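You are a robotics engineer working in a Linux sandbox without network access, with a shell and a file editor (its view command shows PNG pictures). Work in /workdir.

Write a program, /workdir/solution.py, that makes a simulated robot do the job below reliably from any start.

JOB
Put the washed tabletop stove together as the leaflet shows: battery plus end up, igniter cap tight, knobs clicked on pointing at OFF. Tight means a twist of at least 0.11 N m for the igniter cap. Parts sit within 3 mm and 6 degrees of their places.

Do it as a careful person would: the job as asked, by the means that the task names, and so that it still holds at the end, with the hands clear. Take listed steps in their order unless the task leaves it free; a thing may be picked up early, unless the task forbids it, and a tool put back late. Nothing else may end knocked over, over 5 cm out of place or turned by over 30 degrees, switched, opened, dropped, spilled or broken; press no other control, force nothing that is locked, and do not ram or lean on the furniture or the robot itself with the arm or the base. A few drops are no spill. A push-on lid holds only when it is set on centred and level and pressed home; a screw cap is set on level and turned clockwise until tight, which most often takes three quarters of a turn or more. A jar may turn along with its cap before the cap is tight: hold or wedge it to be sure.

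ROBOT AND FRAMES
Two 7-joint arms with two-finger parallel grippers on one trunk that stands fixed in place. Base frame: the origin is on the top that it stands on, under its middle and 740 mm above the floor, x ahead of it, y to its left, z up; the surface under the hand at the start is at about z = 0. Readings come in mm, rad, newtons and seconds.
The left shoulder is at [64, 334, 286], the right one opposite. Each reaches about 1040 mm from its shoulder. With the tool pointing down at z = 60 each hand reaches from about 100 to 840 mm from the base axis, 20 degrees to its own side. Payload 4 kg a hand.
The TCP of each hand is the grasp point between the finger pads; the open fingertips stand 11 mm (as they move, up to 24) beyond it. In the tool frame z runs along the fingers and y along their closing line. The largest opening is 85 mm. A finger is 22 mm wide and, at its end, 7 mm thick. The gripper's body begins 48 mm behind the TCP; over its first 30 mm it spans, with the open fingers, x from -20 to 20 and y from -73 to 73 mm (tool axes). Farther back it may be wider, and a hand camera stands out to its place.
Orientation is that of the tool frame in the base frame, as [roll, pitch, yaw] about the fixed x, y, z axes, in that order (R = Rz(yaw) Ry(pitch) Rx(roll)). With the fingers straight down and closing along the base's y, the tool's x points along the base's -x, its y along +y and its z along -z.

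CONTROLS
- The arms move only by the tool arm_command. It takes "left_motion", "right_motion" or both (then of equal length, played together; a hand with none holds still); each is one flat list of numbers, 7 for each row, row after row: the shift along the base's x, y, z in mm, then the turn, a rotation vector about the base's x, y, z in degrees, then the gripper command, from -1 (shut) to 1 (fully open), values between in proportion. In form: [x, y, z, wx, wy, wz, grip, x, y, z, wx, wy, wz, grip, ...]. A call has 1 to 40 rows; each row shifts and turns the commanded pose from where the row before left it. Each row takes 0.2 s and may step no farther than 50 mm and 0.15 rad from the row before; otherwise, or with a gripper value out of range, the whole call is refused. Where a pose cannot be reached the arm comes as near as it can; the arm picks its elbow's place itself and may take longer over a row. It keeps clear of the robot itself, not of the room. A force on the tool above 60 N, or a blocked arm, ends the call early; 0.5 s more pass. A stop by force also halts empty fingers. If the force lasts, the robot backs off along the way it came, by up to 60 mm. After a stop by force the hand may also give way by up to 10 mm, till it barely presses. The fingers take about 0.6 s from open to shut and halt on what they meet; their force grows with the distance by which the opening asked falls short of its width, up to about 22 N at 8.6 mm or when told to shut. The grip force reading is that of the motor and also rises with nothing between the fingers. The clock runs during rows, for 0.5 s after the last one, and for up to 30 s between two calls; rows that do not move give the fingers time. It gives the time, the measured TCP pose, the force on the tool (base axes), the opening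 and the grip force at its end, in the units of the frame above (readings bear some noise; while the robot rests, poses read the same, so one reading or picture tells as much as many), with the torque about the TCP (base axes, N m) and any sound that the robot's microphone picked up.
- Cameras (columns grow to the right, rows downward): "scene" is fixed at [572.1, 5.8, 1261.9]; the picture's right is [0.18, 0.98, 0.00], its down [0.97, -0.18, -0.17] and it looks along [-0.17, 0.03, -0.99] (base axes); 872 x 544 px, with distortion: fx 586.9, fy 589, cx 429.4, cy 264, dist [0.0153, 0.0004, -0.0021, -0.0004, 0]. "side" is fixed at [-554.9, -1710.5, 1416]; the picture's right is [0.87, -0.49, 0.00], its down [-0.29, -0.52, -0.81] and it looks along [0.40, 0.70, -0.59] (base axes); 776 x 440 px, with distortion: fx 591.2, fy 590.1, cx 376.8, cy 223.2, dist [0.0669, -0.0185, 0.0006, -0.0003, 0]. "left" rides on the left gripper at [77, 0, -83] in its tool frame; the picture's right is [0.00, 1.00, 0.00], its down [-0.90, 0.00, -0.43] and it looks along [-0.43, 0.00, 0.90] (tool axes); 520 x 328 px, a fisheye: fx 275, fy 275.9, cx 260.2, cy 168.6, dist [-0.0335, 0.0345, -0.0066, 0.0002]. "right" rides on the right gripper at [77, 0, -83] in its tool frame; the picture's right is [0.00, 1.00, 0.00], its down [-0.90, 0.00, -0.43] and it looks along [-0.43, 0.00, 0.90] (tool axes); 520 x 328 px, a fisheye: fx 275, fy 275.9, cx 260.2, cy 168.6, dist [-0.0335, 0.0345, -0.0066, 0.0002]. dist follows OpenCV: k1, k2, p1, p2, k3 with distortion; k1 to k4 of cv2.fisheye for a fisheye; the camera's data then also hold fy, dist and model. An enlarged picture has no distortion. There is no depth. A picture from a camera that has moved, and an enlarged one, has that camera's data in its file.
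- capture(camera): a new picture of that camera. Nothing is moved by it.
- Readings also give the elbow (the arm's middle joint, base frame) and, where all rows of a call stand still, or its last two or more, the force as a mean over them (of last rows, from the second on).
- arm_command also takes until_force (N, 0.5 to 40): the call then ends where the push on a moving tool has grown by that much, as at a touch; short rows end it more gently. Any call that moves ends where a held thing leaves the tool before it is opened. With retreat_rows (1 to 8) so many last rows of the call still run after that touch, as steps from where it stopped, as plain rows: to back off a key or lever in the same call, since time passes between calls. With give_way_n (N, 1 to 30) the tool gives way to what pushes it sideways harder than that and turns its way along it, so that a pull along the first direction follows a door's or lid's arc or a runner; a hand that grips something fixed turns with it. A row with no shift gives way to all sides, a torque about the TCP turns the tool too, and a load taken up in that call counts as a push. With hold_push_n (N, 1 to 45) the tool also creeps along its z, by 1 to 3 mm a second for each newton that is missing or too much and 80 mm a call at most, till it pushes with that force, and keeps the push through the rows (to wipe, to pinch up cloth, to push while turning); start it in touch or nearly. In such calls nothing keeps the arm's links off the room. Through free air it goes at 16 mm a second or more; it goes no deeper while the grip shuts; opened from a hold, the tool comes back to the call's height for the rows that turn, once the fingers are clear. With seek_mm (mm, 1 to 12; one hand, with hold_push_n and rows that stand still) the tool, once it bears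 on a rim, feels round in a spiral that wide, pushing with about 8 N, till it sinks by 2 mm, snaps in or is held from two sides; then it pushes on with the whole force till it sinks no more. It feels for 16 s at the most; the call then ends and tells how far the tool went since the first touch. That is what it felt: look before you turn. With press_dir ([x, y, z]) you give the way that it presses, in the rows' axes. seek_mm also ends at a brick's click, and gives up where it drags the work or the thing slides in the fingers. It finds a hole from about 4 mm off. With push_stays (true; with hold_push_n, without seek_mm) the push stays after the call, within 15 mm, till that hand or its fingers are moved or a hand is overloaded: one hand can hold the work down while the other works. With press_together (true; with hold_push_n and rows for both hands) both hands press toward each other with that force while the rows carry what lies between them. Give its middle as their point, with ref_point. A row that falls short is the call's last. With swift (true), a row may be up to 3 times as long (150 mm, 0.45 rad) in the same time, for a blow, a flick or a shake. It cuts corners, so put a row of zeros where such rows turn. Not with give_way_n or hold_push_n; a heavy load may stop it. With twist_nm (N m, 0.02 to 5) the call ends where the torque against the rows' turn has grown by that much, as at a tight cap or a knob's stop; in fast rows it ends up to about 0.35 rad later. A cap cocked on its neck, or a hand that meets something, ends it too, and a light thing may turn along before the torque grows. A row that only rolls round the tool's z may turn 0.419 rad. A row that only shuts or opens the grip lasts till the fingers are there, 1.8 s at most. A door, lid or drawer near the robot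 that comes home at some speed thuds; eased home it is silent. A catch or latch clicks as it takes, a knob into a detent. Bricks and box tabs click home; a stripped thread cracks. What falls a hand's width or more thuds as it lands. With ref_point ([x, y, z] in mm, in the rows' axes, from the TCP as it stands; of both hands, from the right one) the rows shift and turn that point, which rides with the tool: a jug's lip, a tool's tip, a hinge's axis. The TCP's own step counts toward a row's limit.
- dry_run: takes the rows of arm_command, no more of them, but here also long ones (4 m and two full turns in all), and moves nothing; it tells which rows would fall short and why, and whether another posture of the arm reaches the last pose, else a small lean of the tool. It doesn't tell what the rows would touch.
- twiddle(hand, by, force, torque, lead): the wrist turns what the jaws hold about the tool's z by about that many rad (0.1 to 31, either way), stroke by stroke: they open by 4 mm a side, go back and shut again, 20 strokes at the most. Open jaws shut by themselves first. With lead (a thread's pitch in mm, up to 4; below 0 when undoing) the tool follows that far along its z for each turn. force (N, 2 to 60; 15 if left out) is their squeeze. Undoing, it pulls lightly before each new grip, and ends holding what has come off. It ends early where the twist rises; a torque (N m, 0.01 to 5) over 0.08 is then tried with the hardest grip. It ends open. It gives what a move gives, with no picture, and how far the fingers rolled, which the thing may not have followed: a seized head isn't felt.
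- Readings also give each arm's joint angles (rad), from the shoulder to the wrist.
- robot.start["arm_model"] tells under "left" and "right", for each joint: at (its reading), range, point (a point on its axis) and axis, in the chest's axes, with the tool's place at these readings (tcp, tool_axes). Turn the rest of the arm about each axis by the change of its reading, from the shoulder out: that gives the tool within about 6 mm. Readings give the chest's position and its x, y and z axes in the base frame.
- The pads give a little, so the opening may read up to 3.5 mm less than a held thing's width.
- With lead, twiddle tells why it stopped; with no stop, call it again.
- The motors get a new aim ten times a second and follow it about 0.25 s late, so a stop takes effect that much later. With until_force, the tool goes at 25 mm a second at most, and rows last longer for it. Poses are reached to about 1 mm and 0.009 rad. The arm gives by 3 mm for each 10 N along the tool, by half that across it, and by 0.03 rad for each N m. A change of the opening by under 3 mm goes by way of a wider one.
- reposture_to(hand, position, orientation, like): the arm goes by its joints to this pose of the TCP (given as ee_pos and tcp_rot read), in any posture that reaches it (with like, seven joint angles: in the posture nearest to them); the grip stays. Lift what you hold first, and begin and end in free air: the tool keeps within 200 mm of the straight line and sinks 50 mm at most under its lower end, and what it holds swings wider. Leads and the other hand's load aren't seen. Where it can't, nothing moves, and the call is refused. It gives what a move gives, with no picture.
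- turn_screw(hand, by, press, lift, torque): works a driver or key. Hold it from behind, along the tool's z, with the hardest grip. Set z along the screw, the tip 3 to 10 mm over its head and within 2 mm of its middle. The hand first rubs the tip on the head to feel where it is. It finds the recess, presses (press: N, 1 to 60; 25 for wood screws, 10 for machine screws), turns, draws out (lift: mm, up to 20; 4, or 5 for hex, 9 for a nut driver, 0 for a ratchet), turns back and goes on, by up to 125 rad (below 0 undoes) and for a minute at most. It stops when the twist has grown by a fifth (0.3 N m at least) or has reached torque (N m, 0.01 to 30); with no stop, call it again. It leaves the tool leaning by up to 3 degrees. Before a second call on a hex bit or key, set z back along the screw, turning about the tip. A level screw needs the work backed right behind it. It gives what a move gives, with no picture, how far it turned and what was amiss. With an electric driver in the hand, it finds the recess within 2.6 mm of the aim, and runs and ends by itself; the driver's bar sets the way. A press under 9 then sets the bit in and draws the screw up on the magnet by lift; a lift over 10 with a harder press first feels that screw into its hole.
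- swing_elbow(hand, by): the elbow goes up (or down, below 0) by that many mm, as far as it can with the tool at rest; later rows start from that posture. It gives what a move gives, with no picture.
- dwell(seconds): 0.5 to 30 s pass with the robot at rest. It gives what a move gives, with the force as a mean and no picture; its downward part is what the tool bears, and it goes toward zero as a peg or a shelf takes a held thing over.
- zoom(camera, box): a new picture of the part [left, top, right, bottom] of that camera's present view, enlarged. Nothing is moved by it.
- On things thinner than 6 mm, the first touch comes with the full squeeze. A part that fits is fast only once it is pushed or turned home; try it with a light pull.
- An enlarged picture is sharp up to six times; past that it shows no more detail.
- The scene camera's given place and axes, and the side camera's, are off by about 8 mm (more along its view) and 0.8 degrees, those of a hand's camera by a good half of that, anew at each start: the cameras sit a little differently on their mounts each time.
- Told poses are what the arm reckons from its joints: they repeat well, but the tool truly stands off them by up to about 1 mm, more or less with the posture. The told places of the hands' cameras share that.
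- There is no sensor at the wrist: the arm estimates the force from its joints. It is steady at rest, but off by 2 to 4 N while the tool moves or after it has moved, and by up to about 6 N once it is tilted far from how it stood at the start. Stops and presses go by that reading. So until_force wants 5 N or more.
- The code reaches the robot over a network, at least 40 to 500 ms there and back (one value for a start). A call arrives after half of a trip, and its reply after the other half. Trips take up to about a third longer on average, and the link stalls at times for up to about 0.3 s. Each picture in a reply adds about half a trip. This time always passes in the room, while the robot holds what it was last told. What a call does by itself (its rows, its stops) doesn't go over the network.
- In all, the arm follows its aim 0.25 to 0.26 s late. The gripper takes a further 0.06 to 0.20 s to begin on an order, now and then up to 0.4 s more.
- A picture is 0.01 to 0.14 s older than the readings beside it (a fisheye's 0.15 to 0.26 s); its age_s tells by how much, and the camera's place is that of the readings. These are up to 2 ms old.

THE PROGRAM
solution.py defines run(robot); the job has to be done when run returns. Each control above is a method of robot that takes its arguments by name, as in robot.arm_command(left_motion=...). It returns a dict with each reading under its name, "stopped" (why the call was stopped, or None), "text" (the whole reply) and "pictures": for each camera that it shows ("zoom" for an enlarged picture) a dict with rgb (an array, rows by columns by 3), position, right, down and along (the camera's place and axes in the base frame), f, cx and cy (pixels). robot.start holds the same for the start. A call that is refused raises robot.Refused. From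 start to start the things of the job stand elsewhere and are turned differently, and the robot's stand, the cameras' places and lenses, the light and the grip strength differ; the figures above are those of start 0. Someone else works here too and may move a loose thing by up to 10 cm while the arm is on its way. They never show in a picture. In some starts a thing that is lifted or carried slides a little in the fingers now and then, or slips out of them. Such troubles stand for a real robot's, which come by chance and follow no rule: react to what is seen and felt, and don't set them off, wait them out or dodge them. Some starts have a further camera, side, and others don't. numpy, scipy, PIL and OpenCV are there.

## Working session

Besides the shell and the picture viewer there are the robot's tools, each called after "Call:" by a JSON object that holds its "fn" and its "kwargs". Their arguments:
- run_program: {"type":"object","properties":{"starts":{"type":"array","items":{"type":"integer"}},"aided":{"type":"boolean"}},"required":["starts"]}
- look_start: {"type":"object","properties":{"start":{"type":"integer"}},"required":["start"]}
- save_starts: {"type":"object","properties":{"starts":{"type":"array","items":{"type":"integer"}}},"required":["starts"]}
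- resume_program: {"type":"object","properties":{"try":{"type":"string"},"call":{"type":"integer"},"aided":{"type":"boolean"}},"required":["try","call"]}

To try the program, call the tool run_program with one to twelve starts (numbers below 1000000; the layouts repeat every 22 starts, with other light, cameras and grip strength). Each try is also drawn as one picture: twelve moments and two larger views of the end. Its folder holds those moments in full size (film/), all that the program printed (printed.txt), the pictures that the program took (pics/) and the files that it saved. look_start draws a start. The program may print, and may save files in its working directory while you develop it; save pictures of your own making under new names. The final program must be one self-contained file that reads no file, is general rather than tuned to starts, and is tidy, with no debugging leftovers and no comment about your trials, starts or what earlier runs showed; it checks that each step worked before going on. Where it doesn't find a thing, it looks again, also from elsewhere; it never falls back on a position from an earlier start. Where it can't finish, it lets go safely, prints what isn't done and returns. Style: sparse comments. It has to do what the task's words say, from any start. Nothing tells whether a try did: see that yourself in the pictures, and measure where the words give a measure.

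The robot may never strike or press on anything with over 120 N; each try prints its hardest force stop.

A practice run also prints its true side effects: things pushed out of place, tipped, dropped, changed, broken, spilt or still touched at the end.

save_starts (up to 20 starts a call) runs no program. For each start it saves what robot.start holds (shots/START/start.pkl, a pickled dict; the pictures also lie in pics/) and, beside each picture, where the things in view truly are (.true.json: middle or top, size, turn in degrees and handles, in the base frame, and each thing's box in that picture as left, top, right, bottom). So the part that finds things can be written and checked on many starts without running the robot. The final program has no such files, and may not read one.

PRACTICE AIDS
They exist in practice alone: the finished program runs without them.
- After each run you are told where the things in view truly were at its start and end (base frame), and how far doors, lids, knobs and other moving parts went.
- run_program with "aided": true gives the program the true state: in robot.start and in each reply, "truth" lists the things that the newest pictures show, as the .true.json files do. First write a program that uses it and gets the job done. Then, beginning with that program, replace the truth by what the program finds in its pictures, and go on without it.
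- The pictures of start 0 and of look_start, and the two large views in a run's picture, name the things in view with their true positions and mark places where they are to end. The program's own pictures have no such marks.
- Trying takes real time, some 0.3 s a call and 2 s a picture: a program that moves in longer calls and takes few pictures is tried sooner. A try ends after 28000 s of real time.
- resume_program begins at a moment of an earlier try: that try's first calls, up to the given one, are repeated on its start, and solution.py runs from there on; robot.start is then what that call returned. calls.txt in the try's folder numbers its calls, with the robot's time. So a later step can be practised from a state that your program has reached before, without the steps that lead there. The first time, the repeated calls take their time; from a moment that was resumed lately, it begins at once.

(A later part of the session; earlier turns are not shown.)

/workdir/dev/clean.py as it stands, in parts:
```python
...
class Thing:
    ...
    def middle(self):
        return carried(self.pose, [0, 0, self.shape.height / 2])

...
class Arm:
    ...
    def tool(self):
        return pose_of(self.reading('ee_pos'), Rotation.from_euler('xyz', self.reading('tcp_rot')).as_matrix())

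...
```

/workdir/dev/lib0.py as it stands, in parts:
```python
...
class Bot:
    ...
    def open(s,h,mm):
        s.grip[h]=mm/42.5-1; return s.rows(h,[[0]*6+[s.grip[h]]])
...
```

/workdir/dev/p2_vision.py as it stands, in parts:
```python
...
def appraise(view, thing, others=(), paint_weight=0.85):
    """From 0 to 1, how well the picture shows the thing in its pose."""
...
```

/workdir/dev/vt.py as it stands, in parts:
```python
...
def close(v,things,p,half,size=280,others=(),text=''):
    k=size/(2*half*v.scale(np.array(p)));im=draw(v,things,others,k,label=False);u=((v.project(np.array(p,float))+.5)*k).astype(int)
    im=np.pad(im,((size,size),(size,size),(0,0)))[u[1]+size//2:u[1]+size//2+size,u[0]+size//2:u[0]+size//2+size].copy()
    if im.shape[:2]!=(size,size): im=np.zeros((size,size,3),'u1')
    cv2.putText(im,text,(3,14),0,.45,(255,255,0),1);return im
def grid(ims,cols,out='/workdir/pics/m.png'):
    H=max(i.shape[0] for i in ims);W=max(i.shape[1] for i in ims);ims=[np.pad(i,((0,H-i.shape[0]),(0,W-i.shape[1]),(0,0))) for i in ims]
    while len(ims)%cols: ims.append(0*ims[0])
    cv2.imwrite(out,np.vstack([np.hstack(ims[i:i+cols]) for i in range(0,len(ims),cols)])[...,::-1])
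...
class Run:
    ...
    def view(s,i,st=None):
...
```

```bash
cd /workdir; cat dev/p5_job.py | head -300
```

```text
# ---------------------------------------------------------------- the job

Part = namedtuple('Part', 'width spare tip period entry')
Grasp = namedtuple('Grasp', 'tool width opening cost')
Plan = namedtuple('Plan', 'cost arm part grasp goal aside', defaults=[()])
Hold = namedtuple('Hold', 'arm part grip')

# Width between the pads, spare opening, height of the fingertips, turn that changes nothing, way down onto the seat.
PARTS = {
    'drip pan': Part(5, 12, 6, 0, 26), 'burner head': Part(52, 12, 7, 360, 20), 'flame ring': Part(50, 12, 2.5, 0, 7),
    'burner cap': Part(52, 12, 3, 0, 8), 'pan support': Part(45, 12, 47, 90, 48), 'wok ring': Part(9, 14, 5, 90, 10),
    'battery': Part(14, 16, 36, 0, 38), 'igniter cap': Part(32, 12, 11, 0, 18), 'bezel': Part(46, 12, 2, 0, 20),
    'knob': Part(9, 14, 15, 360, 12),
}
STEPS = [(kind, shift(*spot, z)) for kind, spots, z in (
    ('drip pan', BURNERS[::-1], DECK), ('burner head', BURNERS, 73), ('flame ring', BURNERS, 93),
    ('burner cap', BURNERS, 100), ('pan support', BURNERS[::-1], DECK), ('wok ring', BURNERS[:1], 120),
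    ('battery', [TUBE], 52), ('igniter cap', [TUBE], 79.4), ('bezel', STEMS, DECK), ('knob', STEMS, 77.5),
) for spot in spots]
RESTING = ('flame ring', 'burner cap', 'pan support', 'wok ring')
HOVER = 65
THREAD_PITCH, THREAD_LENGTH, TIGHT = 2, 6, 0.11


def grip_frames(kind):
    """Where on an upright part the fingers can close; x points to the camera's side."""
    if kind == 'drip pan':
        return [turn('z', a) @ shift(60) @ turn('z', side) for a in range(0, 360, 20) for side in (90, -90)]
    if kind == 'wok ring':
        return [turn('z', a + b) @ shift(56) @ turn('z', side) for a in AXES for b in (-22, 22) for side in (90, -90)]
    if kind == 'pan support':
        return [turn('z', a) @ shift(53) @ turn('z', side) for a in DIAGONALS for side in (90, -90)]
    if kind == 'knob':
        return [turn('z', a) for a in (90, -90)]
    return [turn('z', a) for a in range(0, 360, 15) if kind != 'burner head' or abs(wrap(a, 180)) > 35]


def grasps(part):
    """Tool poses in the part's frame. The hand may lean about its closing line."""
    rule, upright = PARTS[part.kind], part.pose[2, 2] > 0.5 or part.kind not in ROLLERS
    if upright or part.pose[2, 2] < -0.8:
        flip = shift() if upright else shift(z=part.shape.height) @ DOWN
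        width, frames = rule.width, [(flip @ frame @ shift(z=rule.tip), 0) for frame in grip_frames(part.kind)]
    else:
        radius, length = part.shape.tubes[0, [3, 5]]
        foot = shift(*carried(part.pose, [0, 0, max(17, 0.72 * length)])) @ turn('z', bearing(part.pose[:3, 2]))
        frames = [(inv(part.pose) @ foot @ shift(along, 0, -0.78 * radius) @ turn('z', a), along / 5)
                  for along, a in product((0, 6), (0, 180))]
        width = round(2 * radius)
    leans = (0, 12, -12, 22, -22, 32, -32, 42, -42) if upright else (0, 45, -45, 55, -35, 62)
    options = []
    for lean, spare in product(leans, (rule.spare, 5)):
        corner = -8 * np.clip(lean / 35, -1, 1)
        hand = (shift(z=3 + (8 - abs(corner)) * np.sin(np.radians(abs(lean)))) @ turn('y', -lean) @ DOWN
                @ shift(-corner, 0, 3 - tip_length(width)))
        cost = abs(lean) / 35 + (rule.spare - spare) / 16
        options += [Grasp(frame @ hand, width, width + spare, cost + extra + 3 * abs((part.pose @ frame)[2, 1]))
                    for frame, extra in frames]
    return options


def alike(pose, period):
    return [pose @ turn('z', a) for a in range(0, 360, period or 15)]


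def nearest_alike(pose, period, reference):
    angle = step_between(shift(), inv(pose) @ reference)[5]
    return pose @ turn('z', angle - wrap(angle, period) if period else angle)


class Job(Workplace):
    def __init__(self, robot):
        super().__init__(robot)
        self.plan, self.held, self.source, self.failed = None, None, None, []

    def effort(self, arm, tool, opening, part):
        """How awkward it is to have the hand there and to leave upwards; infinite where it cannot be."""
        strain = max(arm.strain(tool), arm.strain(shift(z=0.7 * HOVER) @ tool))
        if strain > 1:
            return np.inf
        q, balls = arm.posture(tool), carried(tool, hand_balls(opening))
        body = np.vstack([balls[balls[:, 3] > 14] + [0, 0, z, 2] for z in (0, 30, 60)])
        gap = min(self.room.gap(np.vstack([balls, body]), [part]), (body[:, 2] - body[:, 3]).min())
        if min(gap, (balls[:, 2] - balls[:, 3]).min() + 0.5) < 0:
            return np.inf
        leeway = self.room.gap(np.vstack([arm.link_balls(q), body]), among=self.room.tall_things(arm)) - 8
        if leeway < 0:
            return np.inf
        return (strain ** 2 + 1.5 * ramp(gap, 6, 0) ** 2 + ramp(leeway, 30, 0) ** 2 + 0.04 * abs(q[6])
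                + 0.8 * ramp(-arm.side * tool[1, 3], 60, 360))

    def plans(self, part, goals, upright=False):
        """Ways to bring the part to one of the goals (pose, cost), the easiest first."""
        known, plans = {}, []

        def effort(arm, tool, opening):
            key = arm, opening, np.round(tool + 0.0013, 2).tobytes()
            if key not in known:
                known[key] = self.effort(arm, tool, opening, part)
            return known[key]

        for arm, grasp in product(self.calibrated, sorted(grasps(part), key=lambda g: g.cost)):
            if len(plans) > 12 and grasp.cost > min(plan.cost for plan in plans) + 0.3:
                continue
            cost = grasp.cost + effort(arm, part.pose @ grasp.tool, grasp.opening) + 0.3 * sum(
                old.arm is arm and norm(step_between(old.grasp.tool, grasp.tool)) < 25 for old in self.failed)
            if cost < np.inf:
                ends = [(extra + effort(arm, goal @ grasp.tool, grasp.width + 6), goal) for goal, extra in goals
                        if tilt_of(goal @ grasp.tool) > (175 if upright else 133)]
                plans += [Plan(cost + extra, arm, part, grasp, goal)
                          for extra, goal in sorted(ends, key=lambda end: end[0])[:2] if extra < np.inf]
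        return sorted(plans, key=lambda plan: plan.cost)

    def rehearsed(self, plans):
        """The first plan with free ways to the part and on to its goal, and room for the other arm."""
        for plan in plans[:40]:
            arm, part, rule = plan.arm, plan.part, PARTS[plan.part.kind]
            start, end = part.pose @ plan.grasp.tool, plan.goal @ plan.grasp.tool
            balls = np.vstack([hand_balls(plan.grasp.width), load_balls(part.shape, inv(plan.grasp.tool))])
            carry = plan_route(self.room, arm, arm.posture(start), start, shift(z=rule.entry + 15) @ end, balls, [part])
            fetch = carry and plan_route(self.room, arm, arm.joints, arm.tool, self.raised(arm, start, HOVER),
                                         hand_balls(plan.grasp.opening + 1))
            aside = fetch and self.parking(
                self.other(arm), np.vstack([fetch.swept, carry.swept, arm.balls(arm.posture(end))]))
            if aside is not None:
                return plan._replace(aside=aside)
        return None

    def seat_plans(self, part, seat):
        goals = [(goal, 0) for goal in alike(self.stove.pose @ seat, PARTS[part.kind].period)]
        if part.kind == 'battery':
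            goals = [(shift(z=z) @ goal, z / 30) for goal, _ in goals for z in (6, 13, 20)]
        if part.kind == 'igniter cap':
            goals = [(shift(z=THREAD_LENGTH) @ goal, 0) for goal, _ in goals]
        return self.plans(part, goals, upright=part.kind in ('knob', 'igniter cap'))

    def free_spots(self, part):
        """Roomy places on the table, within the area where the parts were found."""
        room = np.min([t.distance(CELLS + [0, 0, z]) for z in (0, 60, 150) for t in
                       (self.room.mast, self.room.pillars, *self.room.things)], 0) - part.shape.reach
        inside = np.array([cv2.pointPolygonTest(self.area, (x, y), True) for x, y, _ in CELLS])
        reach = np.min([abs(norm(CELLS[:, :2] - arm.shoulder[:2], axis=1) - 420) for arm in self.calibrated], 0)
        cost = ramp(room, 50, 15) + reach / 150 + abs(CELLS[:, 1]) / 400
        spots, tried = [], [plan.goal for plan in self.failed[-3:]]
        for i in np.argsort(cost):
            spot = shift(*CELLS[i, :2])
            if room[i] > 15 and inside[i] > 10 and all(apart(spot, other) > 80 for other in spots + tried):
                spots.append(spot)
        return spots[:6]

    def stand_plan(self, part, seat=None):
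        """A way to stand the part somewhere roomy; with a seat, so that it can be taken again for it."""
        for spot in self.free_spots(part):
            goals = [(goal, 0) for goal in alike(spot, 30)]
            if seat is not None:
                turns = goals if PARTS[part.kind].period == 360 else goals[:1]
                onward = [self.seat_plans(Thing(part.kind, goal), seat)[:1] for goal, _ in turns]
                goals = [(goal, plans[0].cost) for (goal, _), plans in zip(goals, onward * 12) if plans]
            plan = self.rehearsed(self.plans(part, goals))
            if plan:
                return plan
        return None

    def lay_plan(self, part):
        """A way to lay a toppled part on its side so that it can be stood up from there.

        A burner head rolls off unless its notch is at the top or at the bottom.
        """
        roll, unbalance, goals = turn('z', -bearing(-part.pose[2].round(1))), 2.5 * (part.kind == 'burner head'), []
        for spot in self.free_spots(part):
            upright = [(goal, 0) for goal in alike(spot, 30)]
            sides = [Thing(part.kind, goal @ lying(part.kind) @ roll) for goal, _ in upright]
            goals += [(goal, onward.cost + unbalance * min(1 + goal[2, 1], 4 * abs(goal[2, 0]))) for side in sides
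                      for onward in self.plans(side, upright)[:1] for goal in alike(side.pose, 30)]
        return self.rehearsed(self.plans(part, goals))

    def next_move(self, kind, seat):
        """A plan and whether it ends on the seat; if not, it shifts the part or a neighbour that is in the way."""
        parts = [t for t in self.loose() if t.kind == kind]
        parts = [t for t in parts if t.astray] or parts
        plans = sorted((plan for part in parts for plan in self.seat_plans(part, seat)), key=lambda plan: plan.cost)
        plan = self.rehearsed(plans)
        if plan:
            return plan, True
        for part in parts:
            toppled = kind in ROLLERS and part.pose[2, 2] < 0.5
            plan = self.stand_plan(part, seat) or self.stand_plan(part) or (toppled and self.lay_plan(part))
            for other in sorted(set(self.near(part, 40)) & set(self.loose()), key=lambda t: t.distance(part.middle())):
                plan = plan or self.stand_plan(other)
            if plan:
                return plan, False
        for part in parts:
            self.confirm(part, self.calibrated)
        raise Trouble(f'no hand can get at the {kind}')

    def look_over(self, part, arms):
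        """A close view of the part from a new side."""
        above = shift(*part.middle()) @ shift(z=part.shape.height / 2 + HOVER + 15)
        options = [(arm, above @ turn('z', heading_of(arm.tool) + angle) @ shift(aside) @ DOWN)
                   for arm, angle, aside in product(arms, (-80, 80, -45, 45, -125, 125), (0, -40, 40))]
        efforts = [self.effort(arm, tool, round(arm.width), part) + apart(tool, above) / 200 for arm, tool in options]
        if min(efforts) == np.inf:
            raise Trouble(f'no hand can get over the {part.kind}')
        arm, tool = options[np.argmin(efforts)]
        self.travel(arm, tool)
        return self.cameras[arm].look(surroundings(part, 28))

    def confirm(self, part, arms):
        """Takes a second look at the part, and strikes it off if it isn't there."""
        with suppress(Trouble):
            if self.spot_again(self.look_over(part, arms), part, 22):
                return True
        self.disprove(part)
        return False

    def near(self, part, distance):
        return [t for t in self.room.things if t is not part and t.kind != 'leaflet'
                and t.distance(part.middle()) < part.shape.reach + distance]

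    def spot_again(self, view, thing, reach):
        """Updates the thing's pose from a close view; False if it isn't there."""
        others, period = self.near(thing, 150), PARTS[thing.kind].period if thing.kind in PARTS else 0
        if thing.astray:
            foot = thing.hull()[:, 2].min()
            levels = {z for z in (0, DECK, DECK + 4, 10 * round(foot / 10)) if abs(z - foot) < 25}
            found = [t for z in levels
                     for t in self.find_astray(view, thing.kind, [*thing.middle()[:2], z], reach, thing)]
            found.sort(key=lambda t: -t.score)
        else:
            found = self.find_loose(view, thing.kind, thing.middle(), reach, 1, others, thing.kind in self.dropped)
        if not found or found[0].score < (0.32 if thing.shape.radius > 50 else 0.42) + 0.12 * thing.astray:
            return False
        best, unturned = found[0], Thing(thing.kind, nearest_alike(found[0].pose, 0, thing.pose))
        if period and abs(wrap(yaw_of(best.pose) - yaw_of(thing.pose), period)) > 15:
            fit([view], [unturned], ON_LEVEL, 2.5, others)
            best = unturned if appraise(view, unturned, others) > best.score - 0.015 else best
        thing.pose, thing.score = nearest_alike(best.pose, period, thing.pose), max(thing.score, found[0].score)
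        return True

    def raised(self, arm, tool, height):
        """The tool pose as far up, to that height, as the arm has reach and room."""
        poses = [shift(z=z) @ tool for z in np.linspace(0, height, 8)]
        gaps = [self.room.gap(arm.balls(arm.posture(pose)), among=self.room.tall_things(arm)) for pose in poses]
        free = np.minimum.accumulate(gaps) > min(gaps[0], 6) - 2
        return next((pose for pose, ok in zip(poses[::-1], free[::-1]) if ok and arm.strain(pose) < 1.1), tool)

    def pick(self, plan):
        """Takes the part up; False if it lies so differently that a new plan is needed."""
        arm, part, grasp = plan.arm, plan.part, plan.grasp
        rule, expected = PARTS[part.kind], part.pose
        self.follow(self.other(arm), plan.aside)
        arm.grip(grasp.opening)
        self.travel(arm, self.raised(arm, part.pose @ grasp.tool, HOVER))
        view = self.cameras[arm].look(surroundings(part, 28))
        if not self.spot_again(view, part, 22):
            if self.confirm(part, [arm]):
                return False
            raise Trouble(f'the {part.kind} is no longer where it was')
        for other in self.near(part, 35):
            if other.kind != 'stove' and not other.fitted and view.inside(other.middle()):
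                self.spot_again(view, other, 6)
        tool = part.pose @ grasp.tool
        if abs(step_between(expected, part.pose)).max() > 12 or self.effort(arm, tool, grasp.opening, part) == np.inf:
            return False
        entry, closing = max(12, part.shape.height - rule.tip + 8), tool[:3, 1]
        beside = shift(*(-entry * closing[:2] * closing[2] / (1 - closing[2] ** 2))) @ tool
        arm.move(shift(z=arm.tool[2, 3] - tool[2, 3] - 3) @ beside, mm=20, rest=1)
        arm.descend(shift(z=entry) @ beside, tool)
        if arm.tool[2, 3] > tool[2, 3] + 2.5:
            raise Trouble(f'the fingers met something at the {part.kind}')
        arm.grip(0)
        if not max(0.9, grasp.width - 6) < arm.opening < grasp.width + 3.5:
            arm.grip(grasp.opening)
            raise Trouble(f'the fingers missed the {part.kind}')
        self.held, self.source = Hold(arm, part, inv(arm.tool) @ part.pose), part.pose
        if not part.astray:
            arm.glide(shift(z=24) @ arm.tool, mm=12)
        elif arm.glide(shift(z=rule.entry + 8) @ arm.tool, mm=5, until_force=10):
            self.let_go()
            raise Trouble(f'the {part.kind} does not come free')
        self.check_hold()
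        return True

    def check_hold(self):
        arm, part, grip = self.held
        part.pose = arm.tool @ grip
        if arm.opening < max(0.9, self.plan.grasp.width - 12):
            back = self.source[:3, 3] - part.pose[:3, 3]
            part.pose, part.astray, self.held = shift(*(60 * back / max(60, norm(back)))) @ part.pose, True, None
            raise Trouble(f'the {part.kind} slipped out of the fingers')

    def sight_load(self, view):
        """Measures how the part lies in the fingers. It may have slid, most likely the way that gravity pulled it."""
        arm, part, grip = self.held
        part.pose, up = arm.tool @ grip, (grip @ inv(self.source))[:3, 2]
        pads = arm.tool @ shift(z=tip_length(arm.opening) - 6) @ turn('y', bearing(-up[[2, 0]]))
        edges = moved_edges(inv(part.pose), view.seen_edges([part], []))
        guesses = [(part.pose, (0.7, 0.5, 0.4, 0.5, 0.6, 3))]
```

```bash
cd /workdir; sed -n 353,560p dev/p5_job.py; cat dev/harness.py
```

```text
    def viewpoint(self, goal):
        """A tool pose over the seat, drawn back if it can be so that a small part doesn't hide its seat."""
        arm, part, grip = self.held
        over = self.raised(arm, shift(z=PARTS[part.kind].entry + 8) @ goal @ inv(grip), 17)
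        for distance in (30, 20, 10) if part.shape.radius < 30 else ():
            tool = shift(*carried(turn('z', heading_of(over)), [-distance, 0, 0])) @ over
            route = (arm.strain(tool) < 1.1 and self.room.gap(carried(tool, self.riders(arm, part)), [part]) > 8
                     and self.route(arm, tool, part))
            if route and self.parking(self.other(arm), route.swept) is not None:
                return tool
        return over

    def set_on_seat(self, goal):
        arm, part, _ = self.held
        rule = PARTS[part.kind]
        allowed = 6 if part.kind == 'knob' else 2
        for feeling in (0, 3, 4):
            self.travel(arm, self.viewpoint(goal), part)
            self.check_hold()
            view = self.cameras[arm].look(np.vstack([surroundings(part, 12), surroundings(Thing(part.kind, goal), 22)]))
            self.sight_load(view)
            seen = self.sight_stove(view, part) @ inv(self.stove.pose) @ goal
            tool = nearest_alike(seen, rule.period, part.pose) @ inv(self.held.grip)
            if self.lower(tool, rule.entry) > allowed and feeling:
                arm.rows([np.zeros(6)] * 3, hold_push_n=9, seek_mm=feeling, press_dir=[0, 0, -1])
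                self.check_hold()
            if arm.tool[2, 3] - tool[2, 3] < allowed:
                return
            arm.glide(shift(z=rule.entry + 8) @ tool, mm=8)
            self.check_hold()
        raise Trouble(f'the {part.kind} does not go down onto its seat')

    def let_go(self):
        arm, part, grip = self.held
        part.pose, part.astray, self.held = arm.tool @ grip, True, None
        arm.grip(max(arm.opening, self.plan.grasp.width + 7))
        arm.glide(shift(z=15) @ arm.tool, self.raised(arm, arm.tool, HOVER), mm=25, rest=2)

    def click_on(self, arm):
        """Pushes the knob home till it is heard to snap on, or holds against a light pull."""
        for force in (10, 16, 24):
            heard = arm.readings['heard']
            arm.glide(shift(z=-force * 1.5) @ arm.tool, mm=2, until_force=force)
            if 'snap' in f"{heard} {arm.readings['heard']}":
                return
            home = arm.tool
            arm.glide(shift(z=3) @ home, rest=2)
            if arm.tool[2, 3] < home[2, 3] + 1.2:
                return
        raise Trouble('the knob does not click on')

    def twist_borne(self, arm):
        """The twist that the cap stands while the pads slide round it, against the reading with open fingers."""
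        def twist(degrees):
            arm.roll(degrees)
            return arm.reading('wrist_torque')[2]

        free = [twist(2) for _ in range(6)]
        arm.grip(0)
        borne = [twist(4) for _ in range(9)]
        arm.grip(arm.opening + 12)
        return np.mean(borne[2:]) - np.mean(free)

    def screw_on(self, arm):
        start, last_joint, travel = arm.tool, min(arm.joints[6], 1.9), 0
        for _ in range(5):
            stopped = arm.call('twiddle', hand=arm.name, by=22, force=15, torque=0.2, lead=THREAD_PITCH)
            arm.width = arm.opening
            travel += THREAD_PITCH * arm.readings['fingers rolled'] / (2 * np.pi)
            if stopped and travel > 0.75 * THREAD_LENGTH:
                arm.roll(np.degrees(last_joint - arm.joints[6]))
                arm.glide(pose_of(start[:3, 3] - [0, 0, THREAD_LENGTH], arm.tool[:3, :3]))
                if self.twist_borne(arm) > 1.4 * TIGHT:
                    return
            if travel > 1.6 * THREAD_LENGTH:
                break
        arm.call('twiddle', hand=arm.name, by=-25, force=20, lead=-THREAD_PITCH)
        arm.grip(0)
        raise Trouble('the igniter cap does not screw down tight')

    def is_seated(self, view, part, seat, mm=2.2, degrees=4.5):
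        home = nearest_alike(self.sight_stove(view, part) @ seat, PARTS[part.kind].period, part.pose)
        others, options = self.near(part, 60), [Thing(part.kind, home), Thing(part.kind, part.pose)]
        for option in options:
            fit([view], [option], (1, 1, 1, 1.5, 1.5, 5), 2, others)
            option.score = appraise(view, option, others, paint_weight=0.3)
        best = options[options[1].score > options[0].score + 0.05]
        part.pose = best.pose
        off = step_between(home, best.pose)
        return best.score > 0.4 and norm(off[:3]) < mm and norm(off[3:5]) < degrees - 1 and (
            abs(off[5]) < degrees or not PARTS[part.kind].period)

    def attempt(self, kind, seat):
        """Makes one move towards seating a part of that kind; tells whether one is seated."""
        self.plan, final = self.next_move(kind, seat)
        arm, part = self.plan.arm, self.plan.part
        if not self.pick(self.plan):
            self.failed.append(self.plan)
            return False
        if not final:
            self.set_down(self.plan.goal)
            return False
        self.set_on_seat(self.plan.goal)
        fasten = {'knob': self.click_on, 'igniter cap': self.screw_on}.get(kind)
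        if fasten:
            fasten(arm)
        self.let_go()
        if (self.is_seated(self.cameras[arm].look(surroundings(part, 25)), part, seat)
                or self.is_seated(self.look_over(part, [arm]), part, seat) or fasten):
            part.pose = nearest_alike(self.stove.pose @ seat, PARTS[kind].period, part.pose)
            part.fitted, part.score = True, 9
        return part.fitted

    def recover(self):
        """Brings the hand clear and empty, and looks afresh at what lies under it."""
        arm, part = self.plan.arm, self.plan.part
        if self.held:
            with suppress(Trouble):
                self.check_hold()
        if self.held:
            arm.glide(self.raised(arm, arm.tool, 30), mm=8, until_force=12)
            spot = self.free_spots(part)[0] @ turn('z', yaw_of(part.pose)) if part.astray else self.source
            self.set_down(spot, insist=True)
        arm.glide(self.raised(arm, arm.tool, max(20, 200 - arm.tool[2, 3])), mm=25)
        arm.width = 85
        arm.rows([np.zeros(6)] * 4)
        if part in self.room.things:
            self.forget(part, fallen=part.astray)
        view = self.cameras[arm].zoom((0, 0), self.cameras[arm].size)
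        self.doubt(t for t in self.loose() if apart(t.pose, arm.tool) < 170 and view.inside(t.middle())
                   and appraise(view, t, self.near(t, 150)) < 0.4)
        self.take_in(view, 0.6)

    def fit_part(self, kind, seat):
        self.failed, upset = [], False
        for _ in range(12):
            try:
                if upset:
                    self.failed.append(self.plan)
                    self.recover()
                self.plan, upset = None, False
                self.unseen[:] = True
                if not self.survey(lambda: kind not in self.missing()):
                    break
                if self.attempt(kind, seat):
                    return
            except (Trouble, self.robot.Refused) as trouble:
                print(f'Trying again: {trouble}.')
                upset = bool(self.plan)
        raise Trouble(f'a {kind} is not to be seen' if kind in self.missing() else f'the {kind} could not be fitted')

    def still_seated(self, part, seat):
        home = part.pose
        try:
            return any(self.is_seated(self.look_over(part, self.calibrated), part, seat, 3, 6) for _ in range(3))
        except Trouble:
            return True
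        finally:
            part.pose = home

    def knocked_off(self):
        """The steps to do again because a falling part has unseated one that only rests on its place."""
        steps, covered = [], []
        for kind, seat in (step for step in STEPS[::-1] if step[0] in RESTING):
            for part in self.room.of_kind(kind):
                if part.fitted and apart(part.pose, self.stove.pose @ seat) < 5 and part not in covered:
                    if not self.still_seated(part, seat):
                        self.forget(part, fallen=True)
                        steps.insert(0, (kind, seat))
                    elif kind == 'burner cap':
                        covered += self.near(part, 0)
        return steps

    def withdraw(self):
        if self.held:
            arm = self.held.arm
            arm.glide(shift(z=25 - arm.tool[2, 3]) @ arm.tool, mm=5, until_force=6)
            self.let_go()
        for arm in self.arms:
            arm.glide(self.raised(arm, arm.tool, max(0, 260 - arm.tool[2, 3])), mm=25)

    def work(self):
        steps = list(STEPS)
        try:
            self.find_everything()
            while steps:
                kind, seat = steps[0]
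                self.fit_part(kind, seat)
                steps[:1] = self.knocked_off() if kind in self.dropped else []
        except (Trouble, self.robot.Refused) as trouble:
            print(f'Giving up: {trouble}. Not fitted: {", ".join(kind for kind, _ in steps)}.')
        self.withdraw()


def run(robot):
    Job(robot).work()


# ================================================================ DEV HARNESS
import pickle, time, traceback, base64, re
np.set_printoptions(precision=1, suppress=True, linewidth=200)
NAMES = {'tabletop stove': 'stove', 'knob bezel': 'bezel', 'stove knob': 'knob'}
LOG = []; OFFLINE = False
def log(*a, show=False):
    line = '%3d %5.0f ' % (TAP.n, TAP.t) + ' '.join(str(x) for x in a)
    LOG.append(line)
    if show or OFFLINE: print(line)
def desc(t): return '%s %s y%.1f t%.1f s%.2f' % (t.kind, t.pose[:3, 3].round(1), yaw_of(t.pose), tilt_of(t.pose), t.score) + ' ASTRAY' * (t.astray and not t.fitted)
class Tap:
    def __init__(s, robot):
        s.r, s.start, s.Refused = robot, robot.start, robot.Refused
        s.tape, s.cases, s.states, s.n, s.npic, s.t, s.truth = [], [], {}, 0, 0, 0, []
    def __getattr__(s, name):
        def f(**k):
            try: rep = getattr(s.r, name)(**k)
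            except s.r.Refused as e:
                s.n += 1; s.tape.append((name, k, str(e))); log('REFUSED', name, e, show=True); raise
            s.n += 1
            light = dict(rep)
            light['pictures'] = {c: {a: b for a, b in p.items() if a != 'rgb'} for c, p in (rep.get('pictures') or {}).items()}
            s.tape.append((name, k, light))
            if name in ('zoom', 'capture'):
                s.npic += 1; s.truth = rep.get('truth') or []
            elif 'time_s' in rep:
                s.t = rep['time_s']
                h = k.get('hand') or ('left' if 'left_motion' in k else 'right')
                extra = [l for l in rep['text'].split('\n') if not re.match(r'(time_s|left_|right_|chest|truth|\w+ joints allow)', l) and l.strip()]
                opts = {a: b for a, b in k.items() if 'motion' not in a and a not in ('hand', 'position', 'orientation', 'like')}
                log('   ', name if name != 'arm_command' else '%dr' % (len(k[h + '_motion']) // 7), h[0].upper(), opts or '', np.array(rep[h + '_ee_pos']),
                    'F', np.array(rep[h + '_contact_force']), 'Tz %.2f' % rep[h + '_wrist_torque'][2], 'op', rep[h + '_opening'],
                    ('STOP ' + rep['stopped'][:60]) if rep['stopped'] else '', ' | '.join(l for l in extra if not l.startswith('stopped'))[:400])
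            return rep
        return f
    def save(s):
        if OFFLINE: return
        start = dict(s.start); start['pictures'] = {c: dict(p, rgb=p['rgb'].shape) for c, p in start.get('pictures', {}).items()}
        pickle.dump(dict(start=start, tape=s.tape, cases=s.cases, states=s.states), open('tape.pkl', 'wb'))
        open('log.txt', 'w').write('\n'.join(LOG) + '\n')
def true_of(t):
    c = [x for x in TAP.truth if NAMES.get(x['name'], x['name']) == t.kind and 'centre' in x]
    if not c: return ''
    x = min(c, key=lambda x: norm(np.array(x['centre']) - t.middle()))
    d = t.middle() - x['centre']
    return ' TRUE d%s y%s t%s z%s' % (d.round(1), x.get('yaw'), x.get('tilt'), x.get('foot_top_z')) if norm(d) < 45 else ''
_view_init = View.__init__
def _vi(s, camera, picture, holder, fingers=(), balls=()):
    _view_init(s, camera, picture, holder, fingers, balls); s.index = TAP.npic - 1
    s.opening = camera.arm.opening if camera.arm else None
View.__init__ = _vi
def dump_things(job): return [(t.kind, t.pose.copy(), t.score, t.fitted) for t in job.room.things]
def state_of(job):
    return dict(things=dump_things(job), mounts={c.name: (c.mount, c.table_tone, c.f, c.centre, c.size) for c in (job.scene, *job.cameras.values())},
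                calibrated=[a.name for a in job.calibrated], corner=job.room.corner, edge=job.room.right_edge, area=job.area, widths=[a.width for a in job.arms],
                astray=[t.astray for t in job.room.things], dropped=dict(job.dropped))
def restore(job, st):
    job.room.things[:] = []
    for k, p, sc, f in st['things']:
        t = Thing(k, p); t.score, t.fitted = sc, f; job.room.things.append(t)
    for c in (job.scene, *job.cameras.values()): c.mount, c.table_tone, c.f, c.centre, c.size = st['mounts'][c.name]
    job.calibrated = [a for a in job.arms if a.name in st['calibrated']]; job.room.corner = st['corner']; job.room.right_edge = st.get('edge', -500); job.area = st['area']
    job.stove = job.room.of_kind('stove')[0]; job.dropped = st['dropped'] if isinstance(st.get('dropped'), dict) else dict.fromkeys(st.get('dropped') or ())
    for t, a in zip(job.room.things, st.get('astray', [])): t.astray = a
    for c in (job.scene, *job.cameras.values()): c.table_share = .33
    for a, w in zip(job.arms, st['widths']): a.width = w
def traced(name, say):
    if not hasattr(Job, name): return
    old = getattr(Job, name)
    def f(job, *a, **k):
        views = [v for v in a if isinstance(v, View)]
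        npic = TAP.npic
        case = dict(fn=name, n=TAP.n, state=state_of(job), readings={x: y for x, y in job.readings.items() if x not in ('pictures', 'text', 'truth')},
                    things=[job.room.things.index(t) for t in a if isinstance(t, Thing) and t in job.room.things],
                    args=[x for x in a if isinstance(x, (int, float, np.ndarray))],
                    held=job.held and (job.held[0].name, job.room.things.index(job.held[1]), job.held[2]))
        res = 'RAISED'
        try:
            res = old(job, *a, **k); return res
        finally:
            if views or (name in ('is_seated',) and TAP.npic > npic):
                case.update(pic=views[0].index if views else npic, truth=TAP.truth); TAP.cases.append(case)
            try: log(name, say(job, res, *a), ('#%d' % views[0].index) if views else '')
            except Exception as e: log(name, 'log failed', repr(e))
    setattr(Job, name, f)
def cal(job, arm): return step_between(shift(77, 0, -83) @ turn('y', -25.45) @ turn('z', 90), job.cameras[arm].mount).round(2).tolist()
traced('take_in', lambda j, r, v, *a: '%s missing %s' % (v.camera.name, j.missing(0.7)))
traced('find_leaflet', lambda j, r: [desc(t) for t in j.room.of_kind('leaflet')])
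traced('calibrate', lambda j, r, arm: '%s ok=%s %s %s%s' % (arm.name, arm in j.calibrated, cal(j, arm), desc(j.stove), true_of(j.stove)))
traced('find_everything', lambda j, r: 'corner %s missing %s\n      ' % (j.room.corner, j.missing()) + '\n      '.join(desc(t) for t in j.room.things))
traced('next_move', lambda j, r, *a: '== %s %s cost %.2f lean %.0f open %d final %s goal %s' % (r[0].arm.name, desc(r[0].part), r[0].cost, 180 - tilt_of(r[0].part.pose @ r[0].grasp.tool), r[0].grasp.opening, r[1], r[0].goal[:3, 3]))
traced('spot_again', lambda j, r, v, t, *a: '%s %s sc %.2f%s' % (r, desc(t), appraise(v, t, j.near(t, 150)), true_of(t)))
traced('sight_load', lambda j, r, v, *a: '%s %s sc %.2f t%.1f slid %s%s' % (r or '', j.held[1].kind, appraise(v, j.held[1]), tilt_of(j.held[1].pose), step_between(inv(j.plan.grasp.tool), j.held[2]), true_of(j.held[1])))
traced('sight_stove', lambda j, r, v, *a: step_between(j.stove.pose, r).round(2).tolist())
traced('lower', lambda j, r, *a: r)
traced('is_seated', lambda j, r, v, t, seat, *a: '%s %s sc %.2f off %s%s' % (r, t.kind, appraise(v, t, j.near(t, 60)), step_between(nearest_alike(j.stove.pose @ seat, PARTS[t.kind].period, t.pose), t.pose), true_of(t)))
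traced('twist_borne', lambda j, r, *a: r)
_attempt = Job.attempt
def _att(job, *a):
    TAP.states[TAP.n] = state_of(job); log('STATE', a[0])
    try: return _attempt(job, *a)
    except Trouble as e:
        log('TROUBLE', e); raise
    finally: TAP.save()
Job.attempt = _att
_run = run
RESUME = None
def experiment(job): job.work()
def run(robot):
    global TAP
    TAP = Tap(robot); t0 = time.process_time()
    try:
        if RESUME:
            st = pickle.loads(base64.b64decode(RESUME))
            TAP.start = dict(TAP.dwell(seconds=0.5))
            TAP.start['pictures'] = {c: dict(f=1, cx=1, cy=1, rgb=np.zeros((2, 2, 3)), right=[1, 0, 0], down=[0, 1, 0], along=[0, 0, 1], position=[0, 0, 0]) for c in ('scene', 'left', 'right')}
            Job.find_everything = lambda job: restore(job, st)
        experiment(Job(TAP))
    except Exception:
        log(traceback.format_exc()[-900:], show=True)
    import resource; log('END cpu %.0f pics %d MB %d' % (time.process_time() - t0, TAP.npic, resource.getrusage(0).ru_maxrss / 1000), show=True)
    TAP.save()
```

```bash
cd /workdir; cat > /tmp/q.py <<'E'
exec(open('/workdir/dev/vt.py').read())
ims=[]
for name,i in (('026_start78',29),('035_start188',37),('035_start104',37)):
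    r=Run(name)
    c=[c for c in r.d['cases'] if c['fn']=='sight_load' and c['pic']==i][0]
    v=r.view(i,c['state']); 
    t=Thing('flame ring',v.camera.arm.tool@c['held'][2])
    t.score=appraise(v,t,paint_weight=.3)
    print(name,t.score,appraise(v,t), v.rgb.shape)
    ims.append(close(v,[],t.middle(),45,400,text=name))
    ims.append(close(v,[t],t.middle(),45,400,text='%.2f'%t.score))
grid(ims,2)
E
python3 -W ignore /tmp/q.py; grep -h "sight_load.*flame" runs/026_start78/log.txt runs/035_start188/log.txt runs/035_start104/log.txt; grep -n "def appraise" -A22 dev/p2_vision.py
```

```text
026_start78 0.7064881950928462 0.2526108211954371 (520, 520, 3)
035_start188 0.6124695566426672 0.2967134949854376 (520, 520, 3)
035_start104 0.7338180024581422 0.47242561285550566 (520, 520, 3)
 94   176 sight_load  flame ring sc 0.92 t0.3 slid [ 0.5  0.  -0.5  0.2 -0.1  0.2] TRUE d[0.9 0.1 0.9] y1.0 t0 z[124.0, 137.0] #26
109   201 sight_load  flame ring sc 0.26 t0.0 slid [-0.2  0.   0.  -0.3 -0.1 -0.2] TRUE d[ 0.4  0.2 -0.2] y7.0 t0 z[124.0, 137.0] #29
105   224 sight_load  flame ring sc 0.97 t0.0 slid [-0.4  0.1  1.1  0.1  0.1  0.2] TRUE d[-0.1 -0.3  0.1] y1.0 t0 z[125.0, 138.0] #34
120   255 sight_load  flame ring sc 0.40 t0.4 slid [-0.6  0.  -0.1 -0.4 -0.3 -0.5] TRUE d[ 1.  -0.2  0.2] y8.0 t0 z[125.0, 138.0] #37
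106   217 sight_load  flame ring sc 0.93 t0.1 slid [ 0.4  0.2  0.1 -0.1  0.2 -0.2] TRUE d[-0.2  0.   0.6] y-12.0 t0 z[125.0, 138.0] #34
121   245 sight_load  flame ring sc 0.51 t0.2 slid [ 0.1 -0.2  0.  -0.1 -0.4  0.4] TRUE d[-0.8  0.1  0.5] y-141.0 t0 z[125.0, 138.0] #37
193:def appraise(view, thing, others=(), paint_weight=0.85):
194-    """From 0 to 1, how well the picture shows the thing in its pose."""
195-    edges = view.own_edges(thing)
196-    edges = edges[view.unhidden(edges[:, :3], others)]
197-    seen = view.in_sight(edges[:, :3])
198-    if seen.sum() < 20:
199-        return 0.0
200-    allowed = max(1.0, 0.45 * view.scale(thing.middle()))
201-    offsets, clear, _ = view.edge_offsets(edges[seen], allowed + 0.5)
202-    rays = edges[seen, :3] - view.pose[:3, 3]
203-    lengths = ramp(norm(np.cross(rays, edges[seen, 3:]), axis=1) / norm(rays, axis=1), -0.01, 0.25)
204-    score = np.average(ramp(clear, 0, 0.4) * (abs(offsets) < allowed), weights=lengths) * ramp(seen.mean(), 0.1, 0.45)
205-    for name, points in thing.paints():
206-        seen = view.in_sight(points, [thing, *others])
207-        if seen.mean() > 0.12:
208-            score *= 1 - paint_weight * ramp(view.shows(name, points[seen]), 0.65, 0.1)
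209-    return float(score)
210-
211-
212-class Level:
213-    """The picture laid flat on a level plane round a point."""
214-
215-    def __init__(self, view, middle, extent):
```

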